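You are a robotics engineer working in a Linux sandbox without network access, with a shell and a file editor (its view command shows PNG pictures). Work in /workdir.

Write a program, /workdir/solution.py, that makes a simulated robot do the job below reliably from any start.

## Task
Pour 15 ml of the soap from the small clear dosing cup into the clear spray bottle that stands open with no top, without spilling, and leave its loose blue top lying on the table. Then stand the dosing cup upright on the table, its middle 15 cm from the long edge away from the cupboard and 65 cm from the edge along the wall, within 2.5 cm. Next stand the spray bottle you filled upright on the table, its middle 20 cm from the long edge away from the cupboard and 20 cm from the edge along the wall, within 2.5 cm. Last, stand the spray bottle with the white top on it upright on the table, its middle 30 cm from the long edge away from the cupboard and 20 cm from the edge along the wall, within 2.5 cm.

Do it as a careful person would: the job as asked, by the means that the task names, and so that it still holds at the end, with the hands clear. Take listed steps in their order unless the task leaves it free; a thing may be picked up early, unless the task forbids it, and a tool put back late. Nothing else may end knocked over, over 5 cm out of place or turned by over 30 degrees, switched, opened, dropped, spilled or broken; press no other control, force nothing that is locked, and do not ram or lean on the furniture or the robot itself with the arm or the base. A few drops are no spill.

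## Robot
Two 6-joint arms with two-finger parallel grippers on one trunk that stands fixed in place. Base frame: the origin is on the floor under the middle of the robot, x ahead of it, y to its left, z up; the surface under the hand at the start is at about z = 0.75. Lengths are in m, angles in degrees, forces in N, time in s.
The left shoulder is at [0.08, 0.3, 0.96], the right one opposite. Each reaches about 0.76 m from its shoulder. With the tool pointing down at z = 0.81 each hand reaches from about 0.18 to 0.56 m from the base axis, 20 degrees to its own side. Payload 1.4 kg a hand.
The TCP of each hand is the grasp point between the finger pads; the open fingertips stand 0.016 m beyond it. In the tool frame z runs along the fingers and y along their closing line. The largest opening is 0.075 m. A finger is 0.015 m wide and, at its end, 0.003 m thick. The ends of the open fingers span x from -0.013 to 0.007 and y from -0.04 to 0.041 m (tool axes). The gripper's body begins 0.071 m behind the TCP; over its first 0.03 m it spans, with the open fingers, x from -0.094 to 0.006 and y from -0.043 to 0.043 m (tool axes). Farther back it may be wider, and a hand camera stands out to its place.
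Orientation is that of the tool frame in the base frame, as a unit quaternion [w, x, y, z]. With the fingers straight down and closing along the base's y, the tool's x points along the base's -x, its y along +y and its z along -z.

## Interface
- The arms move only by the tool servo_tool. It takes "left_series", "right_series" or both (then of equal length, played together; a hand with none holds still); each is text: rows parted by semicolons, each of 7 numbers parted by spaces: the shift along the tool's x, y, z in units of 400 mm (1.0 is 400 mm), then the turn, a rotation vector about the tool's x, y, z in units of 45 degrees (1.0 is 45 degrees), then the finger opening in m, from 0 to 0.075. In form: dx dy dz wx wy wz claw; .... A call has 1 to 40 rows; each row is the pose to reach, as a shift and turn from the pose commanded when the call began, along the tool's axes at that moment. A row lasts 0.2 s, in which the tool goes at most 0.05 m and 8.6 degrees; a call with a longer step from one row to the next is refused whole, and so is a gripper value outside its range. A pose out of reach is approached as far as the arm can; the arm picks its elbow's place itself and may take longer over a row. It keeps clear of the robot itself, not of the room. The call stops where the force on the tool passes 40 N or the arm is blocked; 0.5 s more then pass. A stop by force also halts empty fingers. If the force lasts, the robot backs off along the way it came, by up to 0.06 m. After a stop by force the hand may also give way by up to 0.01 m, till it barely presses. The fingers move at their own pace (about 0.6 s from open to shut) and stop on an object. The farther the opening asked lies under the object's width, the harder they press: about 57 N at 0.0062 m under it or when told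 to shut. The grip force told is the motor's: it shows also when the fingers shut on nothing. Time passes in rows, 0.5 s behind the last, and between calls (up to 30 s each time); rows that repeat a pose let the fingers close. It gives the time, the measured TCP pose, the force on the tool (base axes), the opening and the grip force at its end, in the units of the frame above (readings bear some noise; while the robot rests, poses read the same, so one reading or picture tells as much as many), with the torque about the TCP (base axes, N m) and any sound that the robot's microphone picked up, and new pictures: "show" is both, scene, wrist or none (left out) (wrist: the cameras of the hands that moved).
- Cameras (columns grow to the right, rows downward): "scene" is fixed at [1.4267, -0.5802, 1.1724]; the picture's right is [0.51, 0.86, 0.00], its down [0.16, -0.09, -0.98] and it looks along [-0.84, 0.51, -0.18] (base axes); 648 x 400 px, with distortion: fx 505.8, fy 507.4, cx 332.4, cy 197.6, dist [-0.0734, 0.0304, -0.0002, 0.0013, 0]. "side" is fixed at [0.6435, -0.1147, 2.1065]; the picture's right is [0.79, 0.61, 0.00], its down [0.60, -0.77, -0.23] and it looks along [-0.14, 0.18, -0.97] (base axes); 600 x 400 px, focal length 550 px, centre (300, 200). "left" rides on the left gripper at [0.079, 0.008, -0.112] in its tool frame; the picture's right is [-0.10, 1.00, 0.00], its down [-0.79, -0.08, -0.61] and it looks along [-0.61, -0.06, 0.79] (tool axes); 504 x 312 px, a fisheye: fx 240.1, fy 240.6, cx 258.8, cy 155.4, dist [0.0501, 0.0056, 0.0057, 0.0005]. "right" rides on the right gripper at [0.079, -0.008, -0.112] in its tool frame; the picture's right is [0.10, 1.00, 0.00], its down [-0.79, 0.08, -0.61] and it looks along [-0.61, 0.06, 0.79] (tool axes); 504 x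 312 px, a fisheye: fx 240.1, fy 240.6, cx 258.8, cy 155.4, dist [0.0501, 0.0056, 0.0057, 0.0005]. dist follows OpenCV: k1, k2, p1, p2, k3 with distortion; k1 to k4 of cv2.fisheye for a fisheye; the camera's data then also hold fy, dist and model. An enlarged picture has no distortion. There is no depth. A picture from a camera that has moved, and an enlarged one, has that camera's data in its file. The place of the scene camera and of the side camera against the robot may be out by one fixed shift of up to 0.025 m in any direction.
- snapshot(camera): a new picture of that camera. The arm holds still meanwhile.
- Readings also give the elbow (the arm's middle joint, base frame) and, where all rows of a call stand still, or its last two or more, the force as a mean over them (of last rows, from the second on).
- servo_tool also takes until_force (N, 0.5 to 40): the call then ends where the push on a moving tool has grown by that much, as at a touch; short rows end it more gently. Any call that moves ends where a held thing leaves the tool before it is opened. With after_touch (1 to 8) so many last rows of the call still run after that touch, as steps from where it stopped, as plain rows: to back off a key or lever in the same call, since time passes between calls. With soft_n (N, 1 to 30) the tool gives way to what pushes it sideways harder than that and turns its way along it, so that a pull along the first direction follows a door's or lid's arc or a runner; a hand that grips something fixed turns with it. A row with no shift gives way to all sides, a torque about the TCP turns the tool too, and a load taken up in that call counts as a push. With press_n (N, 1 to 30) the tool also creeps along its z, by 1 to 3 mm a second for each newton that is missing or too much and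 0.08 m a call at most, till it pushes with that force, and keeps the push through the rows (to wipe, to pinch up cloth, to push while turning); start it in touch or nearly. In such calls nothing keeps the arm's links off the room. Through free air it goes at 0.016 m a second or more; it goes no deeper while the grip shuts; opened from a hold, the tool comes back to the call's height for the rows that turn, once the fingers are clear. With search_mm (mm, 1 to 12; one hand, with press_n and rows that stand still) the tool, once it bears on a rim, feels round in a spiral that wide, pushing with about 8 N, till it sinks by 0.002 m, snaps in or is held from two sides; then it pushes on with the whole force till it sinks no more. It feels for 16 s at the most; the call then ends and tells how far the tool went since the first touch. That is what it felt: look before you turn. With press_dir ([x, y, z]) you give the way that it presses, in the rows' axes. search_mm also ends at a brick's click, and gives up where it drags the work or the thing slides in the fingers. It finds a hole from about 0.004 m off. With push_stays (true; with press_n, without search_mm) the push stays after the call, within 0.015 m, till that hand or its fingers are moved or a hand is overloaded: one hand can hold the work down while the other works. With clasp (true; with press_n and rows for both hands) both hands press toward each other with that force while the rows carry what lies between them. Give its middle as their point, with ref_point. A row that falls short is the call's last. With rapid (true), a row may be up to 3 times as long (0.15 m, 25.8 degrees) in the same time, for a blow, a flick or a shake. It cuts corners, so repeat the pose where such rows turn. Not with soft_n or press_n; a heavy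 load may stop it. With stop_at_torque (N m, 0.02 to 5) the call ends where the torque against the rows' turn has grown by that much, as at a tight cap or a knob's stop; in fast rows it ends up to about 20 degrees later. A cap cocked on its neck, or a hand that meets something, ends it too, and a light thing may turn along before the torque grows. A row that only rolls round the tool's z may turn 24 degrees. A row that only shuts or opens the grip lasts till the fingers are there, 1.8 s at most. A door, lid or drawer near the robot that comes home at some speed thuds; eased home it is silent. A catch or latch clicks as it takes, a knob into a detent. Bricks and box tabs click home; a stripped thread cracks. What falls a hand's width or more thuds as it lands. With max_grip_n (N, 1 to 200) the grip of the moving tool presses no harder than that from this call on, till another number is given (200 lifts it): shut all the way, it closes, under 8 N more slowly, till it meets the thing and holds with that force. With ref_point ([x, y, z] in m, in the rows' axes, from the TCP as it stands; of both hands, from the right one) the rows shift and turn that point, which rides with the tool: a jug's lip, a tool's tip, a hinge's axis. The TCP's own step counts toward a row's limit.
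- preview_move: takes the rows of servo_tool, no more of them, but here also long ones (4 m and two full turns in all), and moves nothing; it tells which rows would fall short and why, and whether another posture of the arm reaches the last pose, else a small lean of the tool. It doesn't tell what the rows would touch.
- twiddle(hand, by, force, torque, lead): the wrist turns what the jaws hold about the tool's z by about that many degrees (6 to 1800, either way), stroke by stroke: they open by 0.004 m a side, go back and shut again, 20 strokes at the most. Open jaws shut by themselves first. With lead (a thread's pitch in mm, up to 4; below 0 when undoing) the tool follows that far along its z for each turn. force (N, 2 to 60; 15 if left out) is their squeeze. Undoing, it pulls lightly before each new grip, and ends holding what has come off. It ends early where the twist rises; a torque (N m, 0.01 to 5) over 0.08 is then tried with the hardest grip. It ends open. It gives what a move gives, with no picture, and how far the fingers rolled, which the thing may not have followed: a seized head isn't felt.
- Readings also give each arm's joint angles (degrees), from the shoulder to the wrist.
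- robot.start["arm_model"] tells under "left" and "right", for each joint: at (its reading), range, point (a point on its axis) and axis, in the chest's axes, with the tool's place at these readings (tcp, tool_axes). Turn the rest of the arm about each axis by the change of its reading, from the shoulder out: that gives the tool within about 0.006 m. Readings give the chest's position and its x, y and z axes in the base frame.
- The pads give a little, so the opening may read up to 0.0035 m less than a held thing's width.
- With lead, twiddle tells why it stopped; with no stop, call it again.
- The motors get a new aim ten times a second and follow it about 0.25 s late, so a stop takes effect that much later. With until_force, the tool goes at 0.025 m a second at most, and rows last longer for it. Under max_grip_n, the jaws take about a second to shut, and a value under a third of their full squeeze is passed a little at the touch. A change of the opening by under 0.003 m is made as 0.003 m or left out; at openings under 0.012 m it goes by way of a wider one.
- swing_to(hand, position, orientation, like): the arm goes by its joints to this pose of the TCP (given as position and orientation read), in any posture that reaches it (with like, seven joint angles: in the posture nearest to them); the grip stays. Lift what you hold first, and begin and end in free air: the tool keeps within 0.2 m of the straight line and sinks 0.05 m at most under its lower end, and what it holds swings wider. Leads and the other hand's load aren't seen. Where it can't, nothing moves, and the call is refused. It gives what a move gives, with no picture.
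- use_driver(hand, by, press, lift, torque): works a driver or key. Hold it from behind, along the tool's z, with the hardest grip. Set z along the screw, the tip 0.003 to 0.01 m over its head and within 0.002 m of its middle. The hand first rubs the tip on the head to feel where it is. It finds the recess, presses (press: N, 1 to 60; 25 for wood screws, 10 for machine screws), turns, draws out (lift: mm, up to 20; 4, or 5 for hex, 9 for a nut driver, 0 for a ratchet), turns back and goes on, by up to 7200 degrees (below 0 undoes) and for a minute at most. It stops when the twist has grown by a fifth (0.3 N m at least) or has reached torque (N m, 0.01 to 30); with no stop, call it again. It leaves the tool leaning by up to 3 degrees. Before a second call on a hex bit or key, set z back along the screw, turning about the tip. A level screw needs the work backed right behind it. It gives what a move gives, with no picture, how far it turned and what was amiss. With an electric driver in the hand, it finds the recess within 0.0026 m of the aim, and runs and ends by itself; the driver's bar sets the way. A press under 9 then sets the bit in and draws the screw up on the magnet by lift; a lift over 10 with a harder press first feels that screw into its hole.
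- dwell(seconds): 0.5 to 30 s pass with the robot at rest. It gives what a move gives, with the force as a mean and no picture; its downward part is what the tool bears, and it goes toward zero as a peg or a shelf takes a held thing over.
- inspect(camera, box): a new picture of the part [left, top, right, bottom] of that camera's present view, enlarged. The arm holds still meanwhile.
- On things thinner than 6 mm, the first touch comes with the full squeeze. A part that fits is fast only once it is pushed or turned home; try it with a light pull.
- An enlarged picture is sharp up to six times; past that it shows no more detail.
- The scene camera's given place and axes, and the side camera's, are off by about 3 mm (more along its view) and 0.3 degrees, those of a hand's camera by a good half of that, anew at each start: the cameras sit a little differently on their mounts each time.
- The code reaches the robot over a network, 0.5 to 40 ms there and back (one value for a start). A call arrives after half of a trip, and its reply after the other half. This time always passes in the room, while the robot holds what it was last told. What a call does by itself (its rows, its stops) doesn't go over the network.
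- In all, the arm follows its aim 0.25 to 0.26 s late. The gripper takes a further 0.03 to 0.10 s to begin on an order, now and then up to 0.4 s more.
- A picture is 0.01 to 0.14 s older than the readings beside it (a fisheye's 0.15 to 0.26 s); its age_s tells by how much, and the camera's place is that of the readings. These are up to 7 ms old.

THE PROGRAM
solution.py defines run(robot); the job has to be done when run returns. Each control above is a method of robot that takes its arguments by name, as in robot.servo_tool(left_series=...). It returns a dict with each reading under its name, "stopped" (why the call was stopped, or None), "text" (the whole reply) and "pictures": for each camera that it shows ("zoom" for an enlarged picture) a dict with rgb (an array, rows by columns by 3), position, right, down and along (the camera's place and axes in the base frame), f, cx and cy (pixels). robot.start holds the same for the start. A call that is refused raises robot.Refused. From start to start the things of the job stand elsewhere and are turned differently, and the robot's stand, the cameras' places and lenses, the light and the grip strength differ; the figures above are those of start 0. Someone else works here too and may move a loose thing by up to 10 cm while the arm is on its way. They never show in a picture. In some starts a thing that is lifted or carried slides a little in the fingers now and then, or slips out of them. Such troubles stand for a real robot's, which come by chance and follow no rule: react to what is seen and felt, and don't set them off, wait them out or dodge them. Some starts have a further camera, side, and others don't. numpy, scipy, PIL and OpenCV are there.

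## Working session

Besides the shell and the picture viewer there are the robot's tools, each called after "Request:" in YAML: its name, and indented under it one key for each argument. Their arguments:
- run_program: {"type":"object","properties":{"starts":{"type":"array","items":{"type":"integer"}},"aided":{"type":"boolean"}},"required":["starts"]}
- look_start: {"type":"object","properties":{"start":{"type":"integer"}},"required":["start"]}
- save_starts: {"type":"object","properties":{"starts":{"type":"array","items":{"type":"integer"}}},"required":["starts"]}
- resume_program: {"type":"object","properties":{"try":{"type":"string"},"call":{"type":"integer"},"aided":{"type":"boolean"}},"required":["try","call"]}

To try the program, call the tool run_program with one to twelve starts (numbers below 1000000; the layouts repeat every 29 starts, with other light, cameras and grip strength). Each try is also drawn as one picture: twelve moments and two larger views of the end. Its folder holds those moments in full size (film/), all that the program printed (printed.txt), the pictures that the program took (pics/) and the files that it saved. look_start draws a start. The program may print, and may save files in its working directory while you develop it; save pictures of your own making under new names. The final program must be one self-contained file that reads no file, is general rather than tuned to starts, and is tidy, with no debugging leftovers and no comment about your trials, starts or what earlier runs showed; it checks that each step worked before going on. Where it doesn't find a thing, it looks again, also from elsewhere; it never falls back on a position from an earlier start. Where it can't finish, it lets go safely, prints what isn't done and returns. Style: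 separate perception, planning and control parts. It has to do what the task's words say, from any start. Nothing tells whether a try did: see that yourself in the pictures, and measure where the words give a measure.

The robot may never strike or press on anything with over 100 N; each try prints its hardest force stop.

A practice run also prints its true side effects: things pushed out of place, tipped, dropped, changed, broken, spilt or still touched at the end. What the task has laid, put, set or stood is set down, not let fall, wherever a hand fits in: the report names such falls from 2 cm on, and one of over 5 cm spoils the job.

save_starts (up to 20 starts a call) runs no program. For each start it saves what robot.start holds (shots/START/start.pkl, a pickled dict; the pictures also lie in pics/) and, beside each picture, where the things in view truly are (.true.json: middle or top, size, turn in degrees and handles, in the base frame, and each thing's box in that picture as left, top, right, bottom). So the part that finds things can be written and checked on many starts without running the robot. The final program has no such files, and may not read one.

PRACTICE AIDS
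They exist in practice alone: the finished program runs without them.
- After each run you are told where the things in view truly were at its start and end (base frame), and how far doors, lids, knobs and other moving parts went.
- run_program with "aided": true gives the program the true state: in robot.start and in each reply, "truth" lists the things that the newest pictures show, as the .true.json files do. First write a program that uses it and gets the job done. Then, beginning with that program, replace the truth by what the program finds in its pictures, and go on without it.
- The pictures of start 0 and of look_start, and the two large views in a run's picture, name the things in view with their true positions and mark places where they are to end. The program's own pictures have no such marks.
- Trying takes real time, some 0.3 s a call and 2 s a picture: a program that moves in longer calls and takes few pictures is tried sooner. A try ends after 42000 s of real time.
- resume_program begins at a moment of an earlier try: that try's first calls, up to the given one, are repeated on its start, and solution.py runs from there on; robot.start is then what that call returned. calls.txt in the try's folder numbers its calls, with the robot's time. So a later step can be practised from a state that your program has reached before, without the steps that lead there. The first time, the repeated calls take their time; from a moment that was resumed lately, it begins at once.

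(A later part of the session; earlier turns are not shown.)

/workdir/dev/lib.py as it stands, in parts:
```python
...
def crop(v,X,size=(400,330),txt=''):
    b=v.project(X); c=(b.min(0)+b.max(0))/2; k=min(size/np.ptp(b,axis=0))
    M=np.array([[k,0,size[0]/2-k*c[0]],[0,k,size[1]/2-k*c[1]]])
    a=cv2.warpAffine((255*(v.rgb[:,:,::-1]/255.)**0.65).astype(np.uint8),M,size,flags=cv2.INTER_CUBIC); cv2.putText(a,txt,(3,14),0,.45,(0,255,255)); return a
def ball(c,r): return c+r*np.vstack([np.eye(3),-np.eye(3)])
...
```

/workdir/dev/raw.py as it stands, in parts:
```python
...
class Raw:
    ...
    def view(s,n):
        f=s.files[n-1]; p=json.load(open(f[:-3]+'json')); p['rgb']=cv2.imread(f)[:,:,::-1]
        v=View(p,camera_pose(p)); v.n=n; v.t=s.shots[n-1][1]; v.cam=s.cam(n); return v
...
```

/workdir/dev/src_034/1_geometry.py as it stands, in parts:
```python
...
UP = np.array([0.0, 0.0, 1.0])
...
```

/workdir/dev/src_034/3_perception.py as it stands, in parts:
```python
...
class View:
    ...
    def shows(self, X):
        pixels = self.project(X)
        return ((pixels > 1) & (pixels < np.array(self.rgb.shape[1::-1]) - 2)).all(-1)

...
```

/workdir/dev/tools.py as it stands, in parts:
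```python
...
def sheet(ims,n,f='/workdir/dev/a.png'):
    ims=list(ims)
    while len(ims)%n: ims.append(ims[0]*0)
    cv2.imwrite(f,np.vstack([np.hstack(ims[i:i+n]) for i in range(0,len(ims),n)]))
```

View /workdir/dev/a.png

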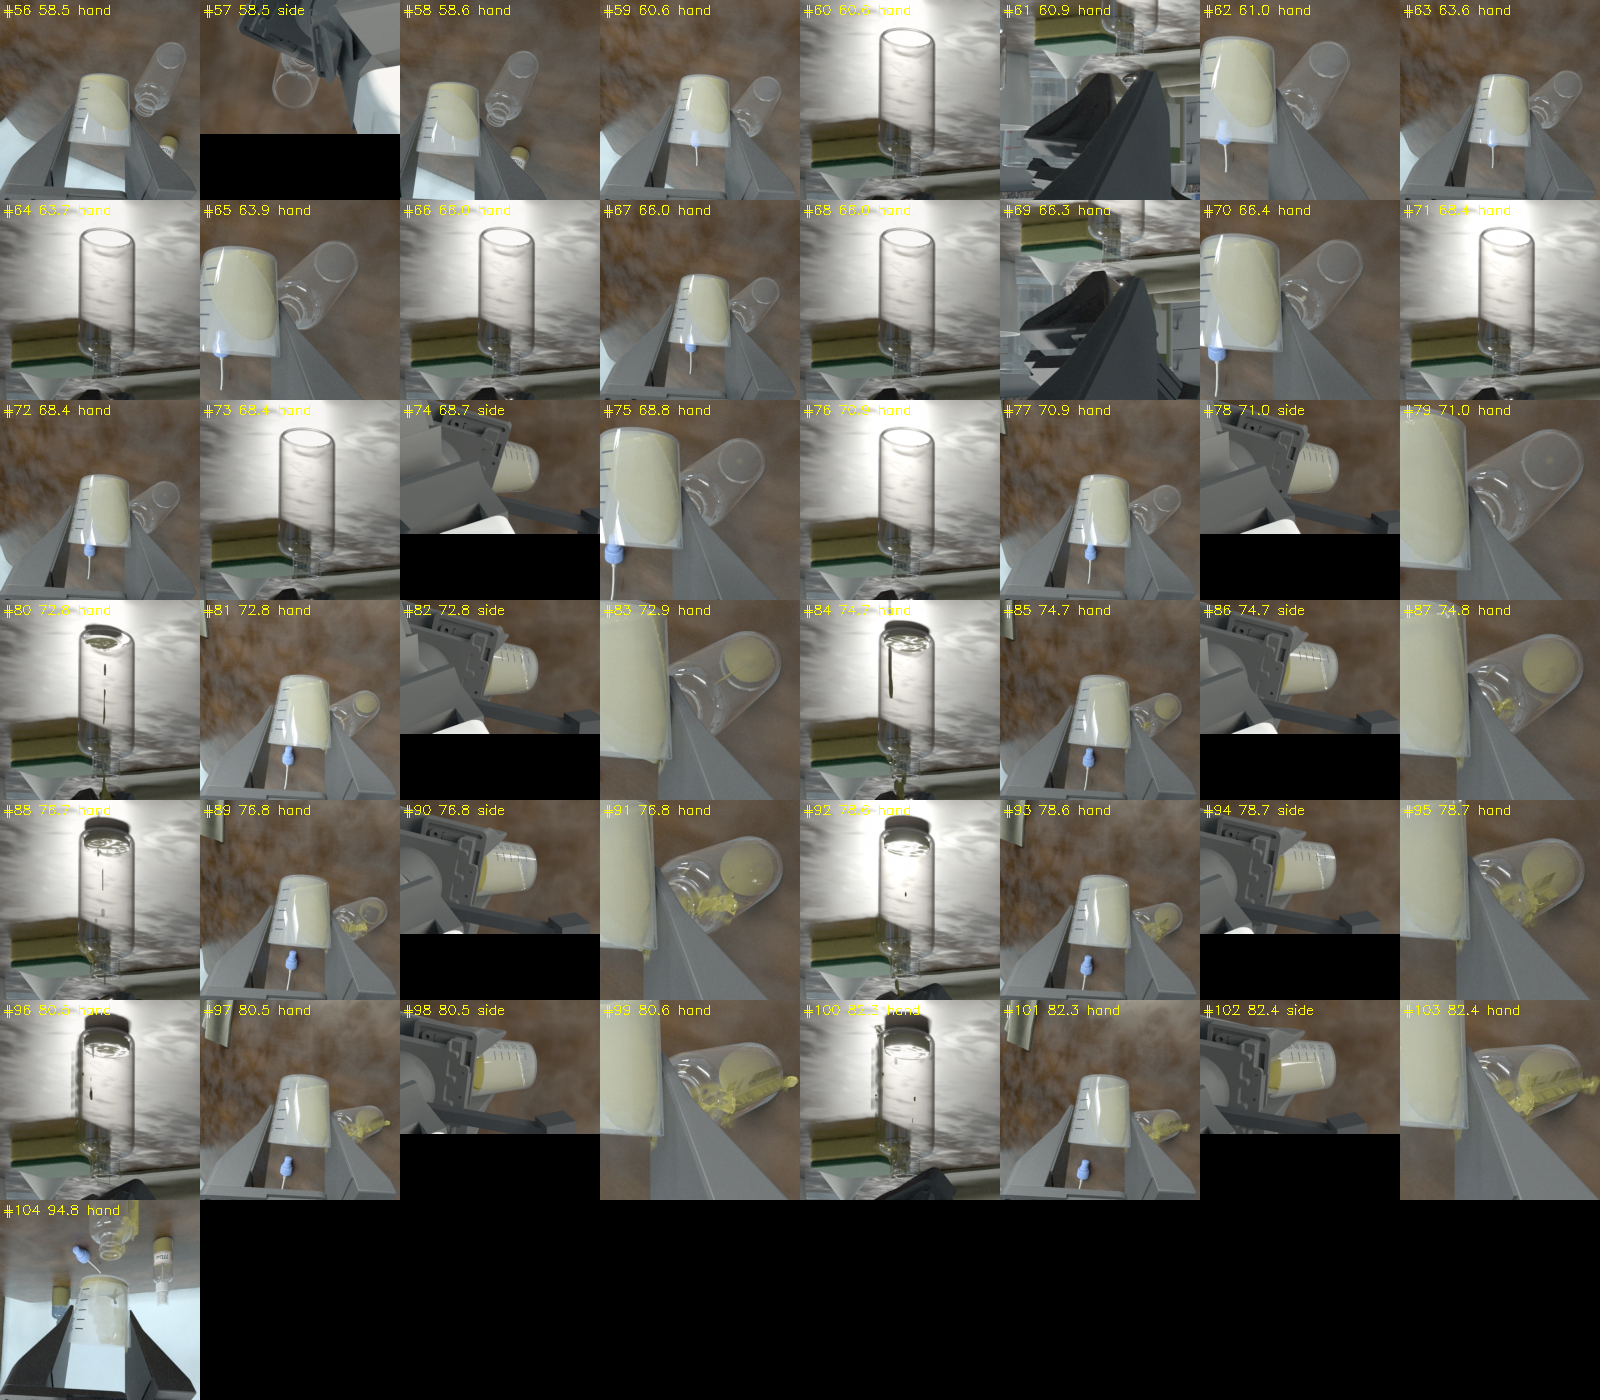

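```bash
cd /workdir/dev && python3 raw.py 034_start386 49.7 55 scene,side,hand 260 && cp a.png b.png && python3 raw.py 034_start386 10 37 scene 200 && cp a.png c.png
```

```text
179 179 [44, 45, 46, 47, 48, 49, 50, 51, 52, 53, 54, 55]
179 179 [1, 2, 3, 4, 5, 6, 7, 8, 9, 10, 11, 24, 25, 26, 27, 29, 32, 33, 34, 35]
```

View /workdir/dev/b.png

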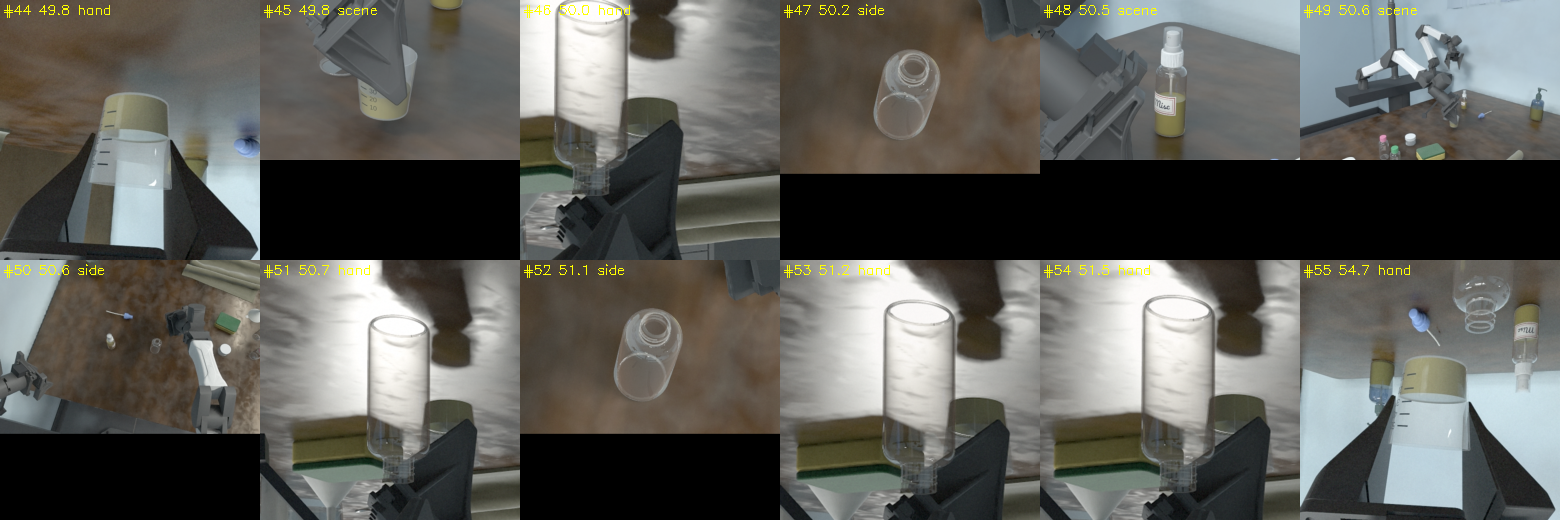

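```bash
cd /workdir/dev; for s in 379 382; do grep -n dwell ../runs/034_start$s/calls.txt | tr '\n' ';'; echo; done; sed -n 30,260p ../runs/034_start379/calls.txt | awk '{printf "%s", ($4=="inspect"?"i":" " $2 ($4=="dwell"?"D":"M"))}'; echo
```

```text
144:144 83.3 s dwell;284:284 172.8 s dwell;286:286 177.7 s dwell;
146:146 95.6 s dwell;148:148 100.4 s dwell;
iiiii 32.4Miiiiiiiii 38.6Mi 41.0Mi 42.0M 42.7M 46.0Mi 47.6Miiiiiiiiiiiii 52.3Mi 55.9Miiiii 58.2Miiiii 60.6Miiiiii 63.1Miiiiiiii 65.8Miiiiiiii 68.4Miiiiiii 70.6Miiiiii 72.6Miiiiii 74.7Miiiiii 77.4Miiiiiii 80.8M 83.3Diiiii 91.1Miii 93.0Mii 94.4Mi 95.8Mi 97.7M 104.5M 105.8M 106.7Miiiiiiiiiiiiiiiiiiiiiiiiiiiiii 127.6Miiiiiiiii 133.8Mi 136.3Mi 137.3M 140.6Mi 142.2Miiiiiiiiiiiii 147.6Mi 152.1Miiiii 154.8Miiiiii 157.4Miiiii 160.3Miiiiiii 163.4Miiiii
```

View /workdir/runs/034_start379/film.png

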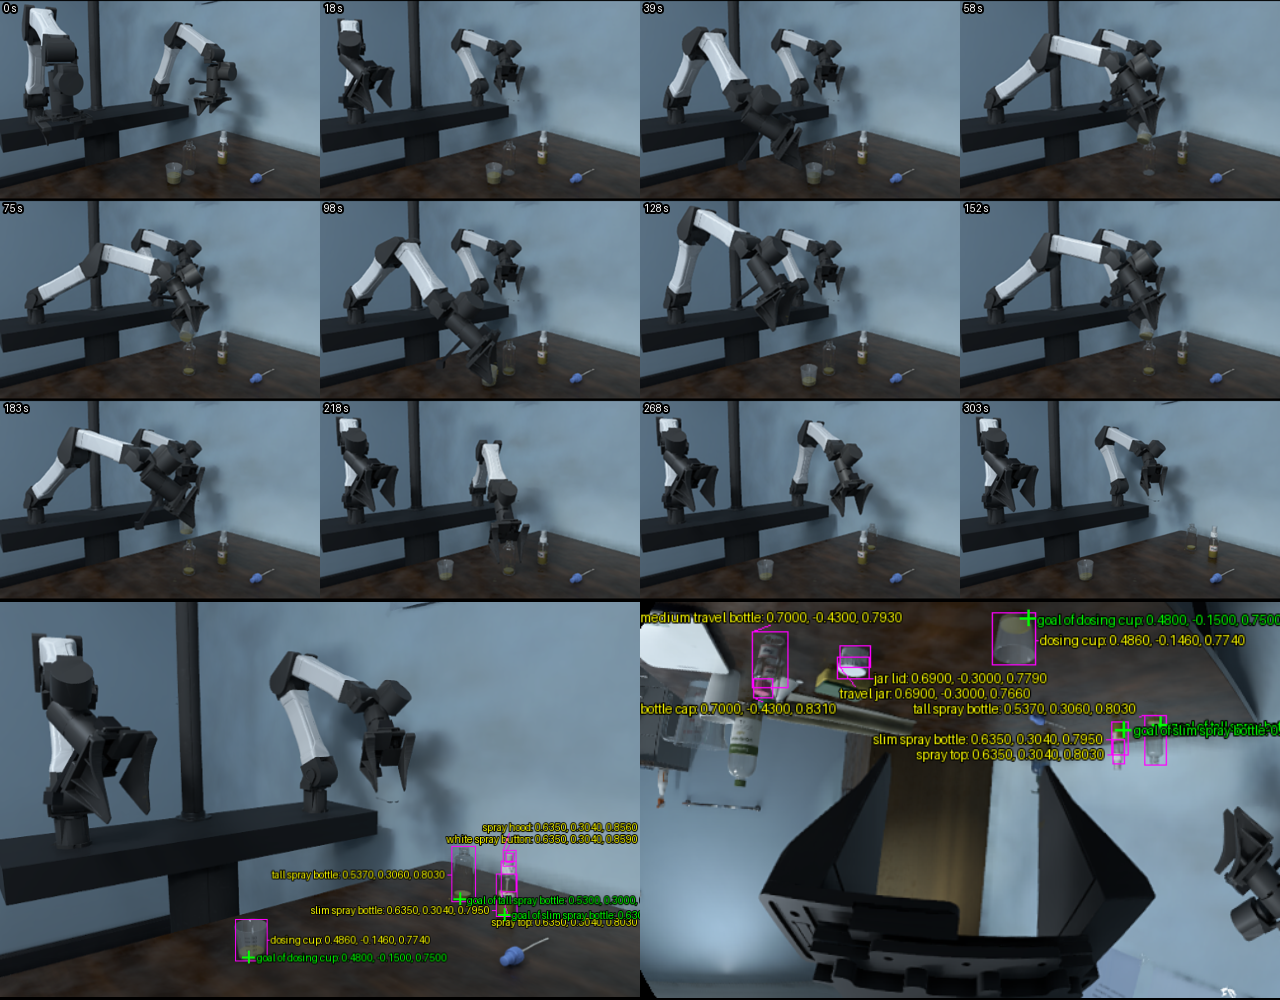

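```bash
cd /workdir/dev && cat > /tmp/v.py <<'E'
import sys; sys.path.insert(0,'/workdir/dev'); from raw import *
r=Raw(sys.argv[1]); B=np.array([*map(float,sys.argv[2:4]),.75]); out=[]
spans=np.array(sys.argv[4:],float).reshape(-1,2); last=-9
for n,c in enumerate(r.shots):
    if any(a<=c[1]<=b for a,b in spans) and r.cam(n+1)=='scene':
        v=r.view(n+1)
        if v.f>1500 and (v.shows(B+UP*.03) or v.shows(B+UP*.12)): out.append(crop(v,np.vstack([ball(B+UP*.01,.035),ball(B+UP*.14,.035)]),(160,400),'#%d %.1f'%(n+1,v.t)))
print(len(out)); sheet(out,10)
E
python3 /tmp/v.py 034_start379 .582 .026 58 84 157 216
```

```text
42
```

View /workdir/dev/a.png

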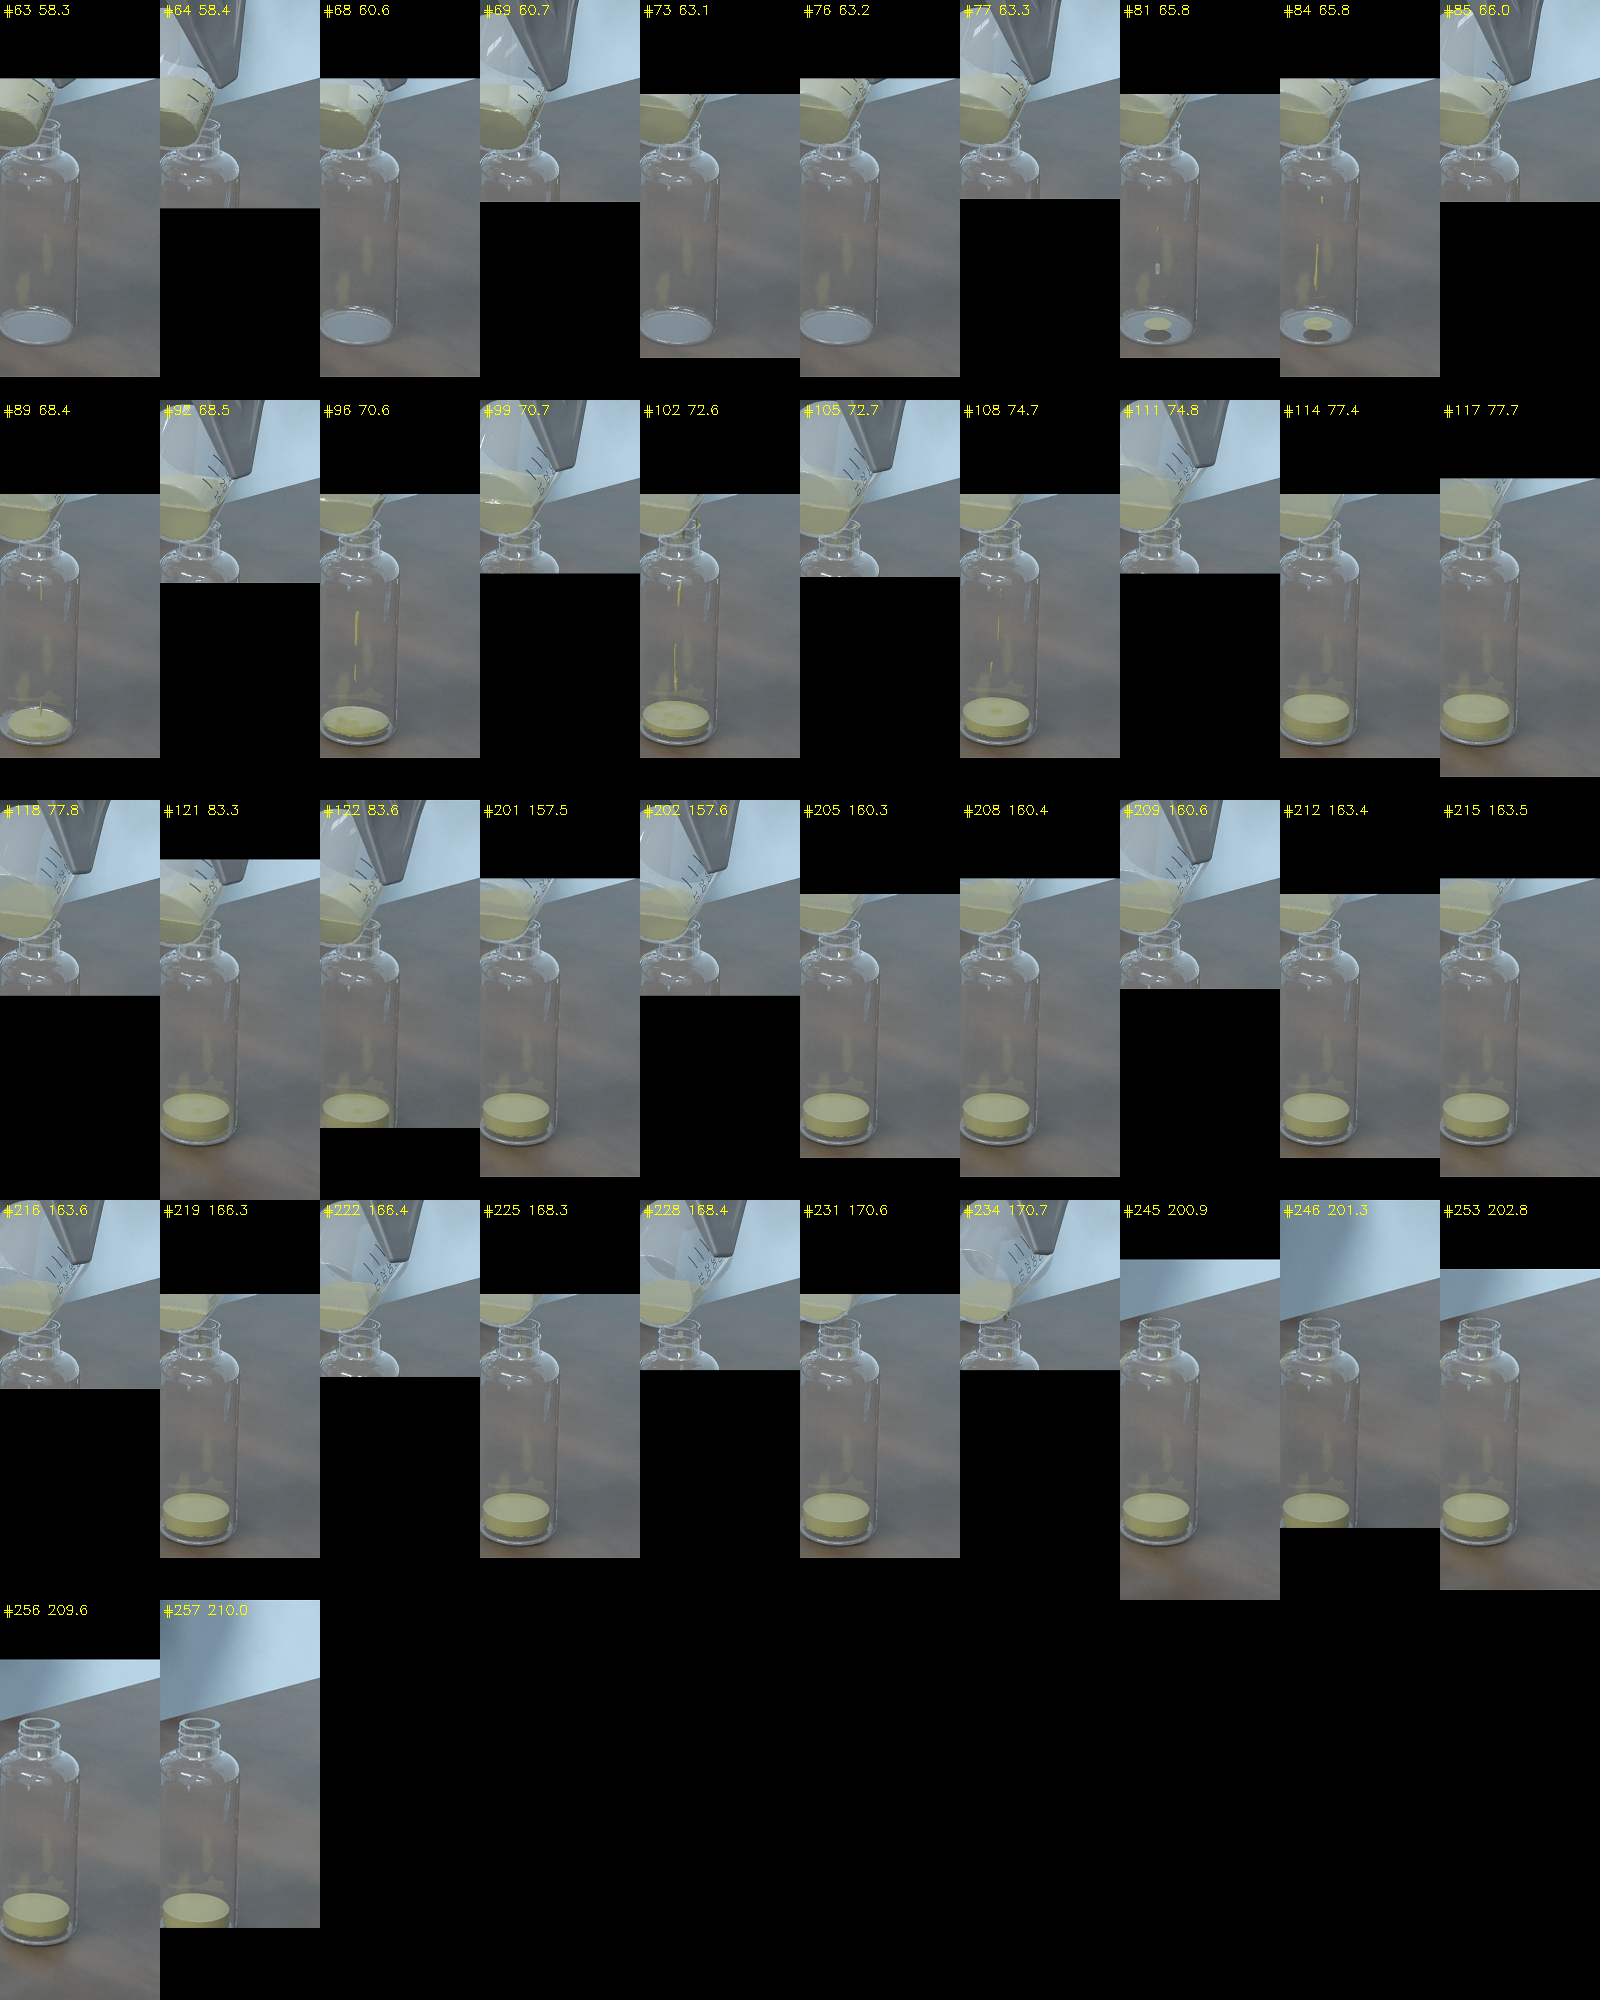

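```bash
cd /workdir/dev && sed -n 30,170p ../runs/034_start382/calls.txt | awk '{printf "%s", ($4=="inspect"?"i":" " $2 ($4=="dwell"?"D":"M"))}'; echo; python3 /tmp/v.py 034_start382 .568 .057 66 170
```

```text
iiiii 35.6Miiiiiiiii 41.6Mi 44.0M 44.8Mi 45.9M 46.6M 49.8Mi 51.4M 52.5Miiiiiiiiiiiii 61.9Mi 65.7Miiii 68.2Miiii 70.7Miiii 73.8Miiiiii 76.4Miiiiii 79.2Miiiii 81.4Miiiii 83.5Miiiii 85.9Miiiiii 88.1Miiiiii 90.7Miiiiii 93.0Miiiiii 95.6D 97.9M 100.4D 106.0Mi 112.8Miii 115.1Mii 116.7Mi 118.0Mi 119.4Mi 121.3M 129.8Miiiii
33
```

View /workdir/dev/a.png

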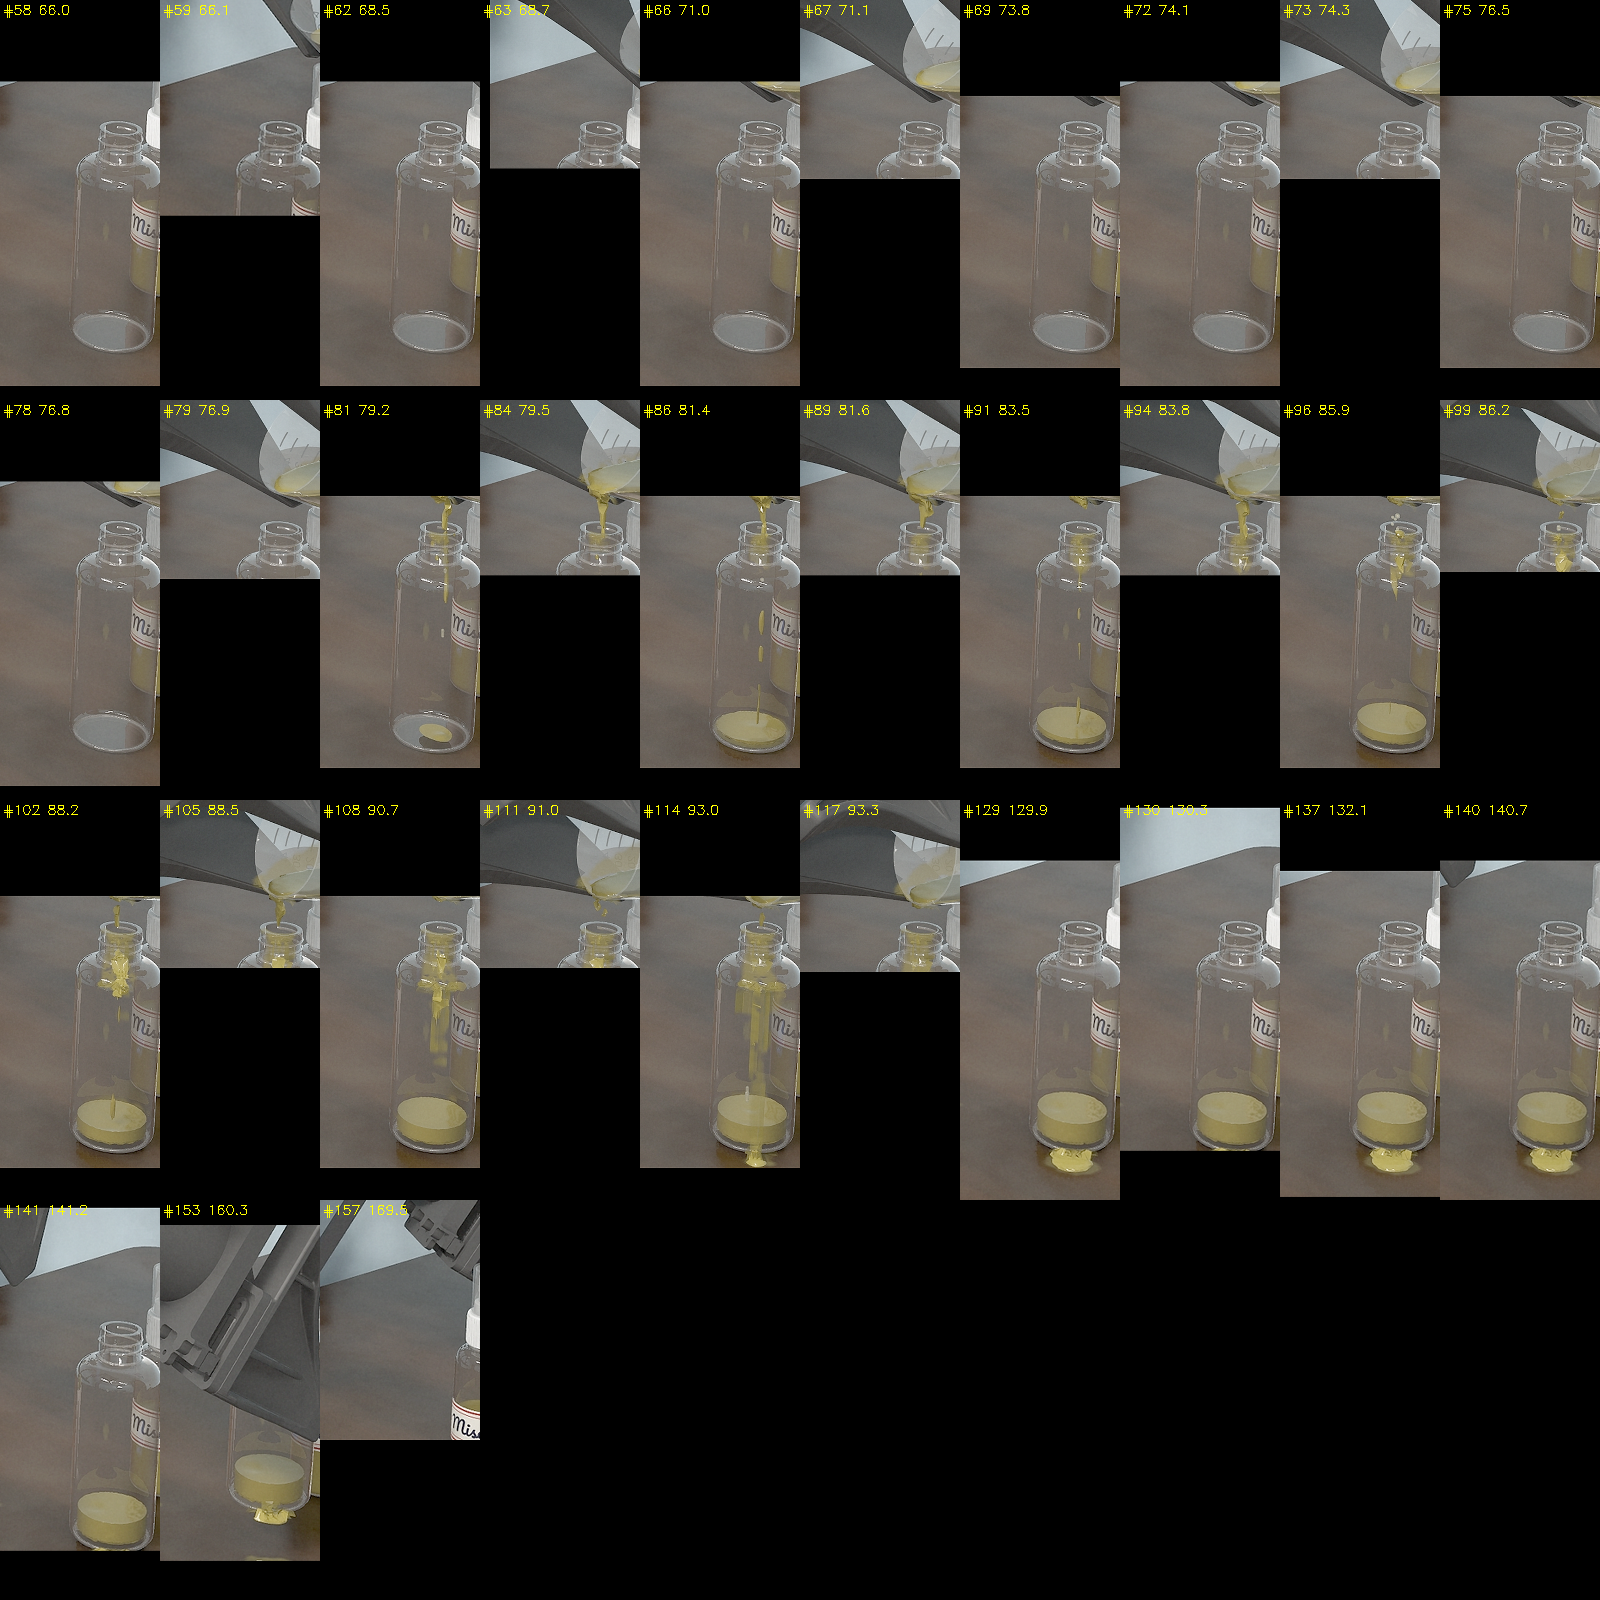

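```bash
cd /workdir/dev; ls ../runs/034_start382/pics/000*png; python3 raw.py 034_start382 52.4 89 side,hand 200
```

```text
../runs/034_start382/pics/000_left.png
../runs/034_start382/pics/000_right.png
../runs/034_start382/pics/000_scene.png
../runs/034_start382/pics/000_side.png
194 194 [43, 45, 49, 50, 52, 53, 55, 56, 57, 60, 61, 64, 65, 68, 70, 71, 74, 76, 77, 80, 82, 83, 85, 87, 88, 90, 92, 93, 95, 97, 98, 100, 101, 103, 104, 106, 107]
```

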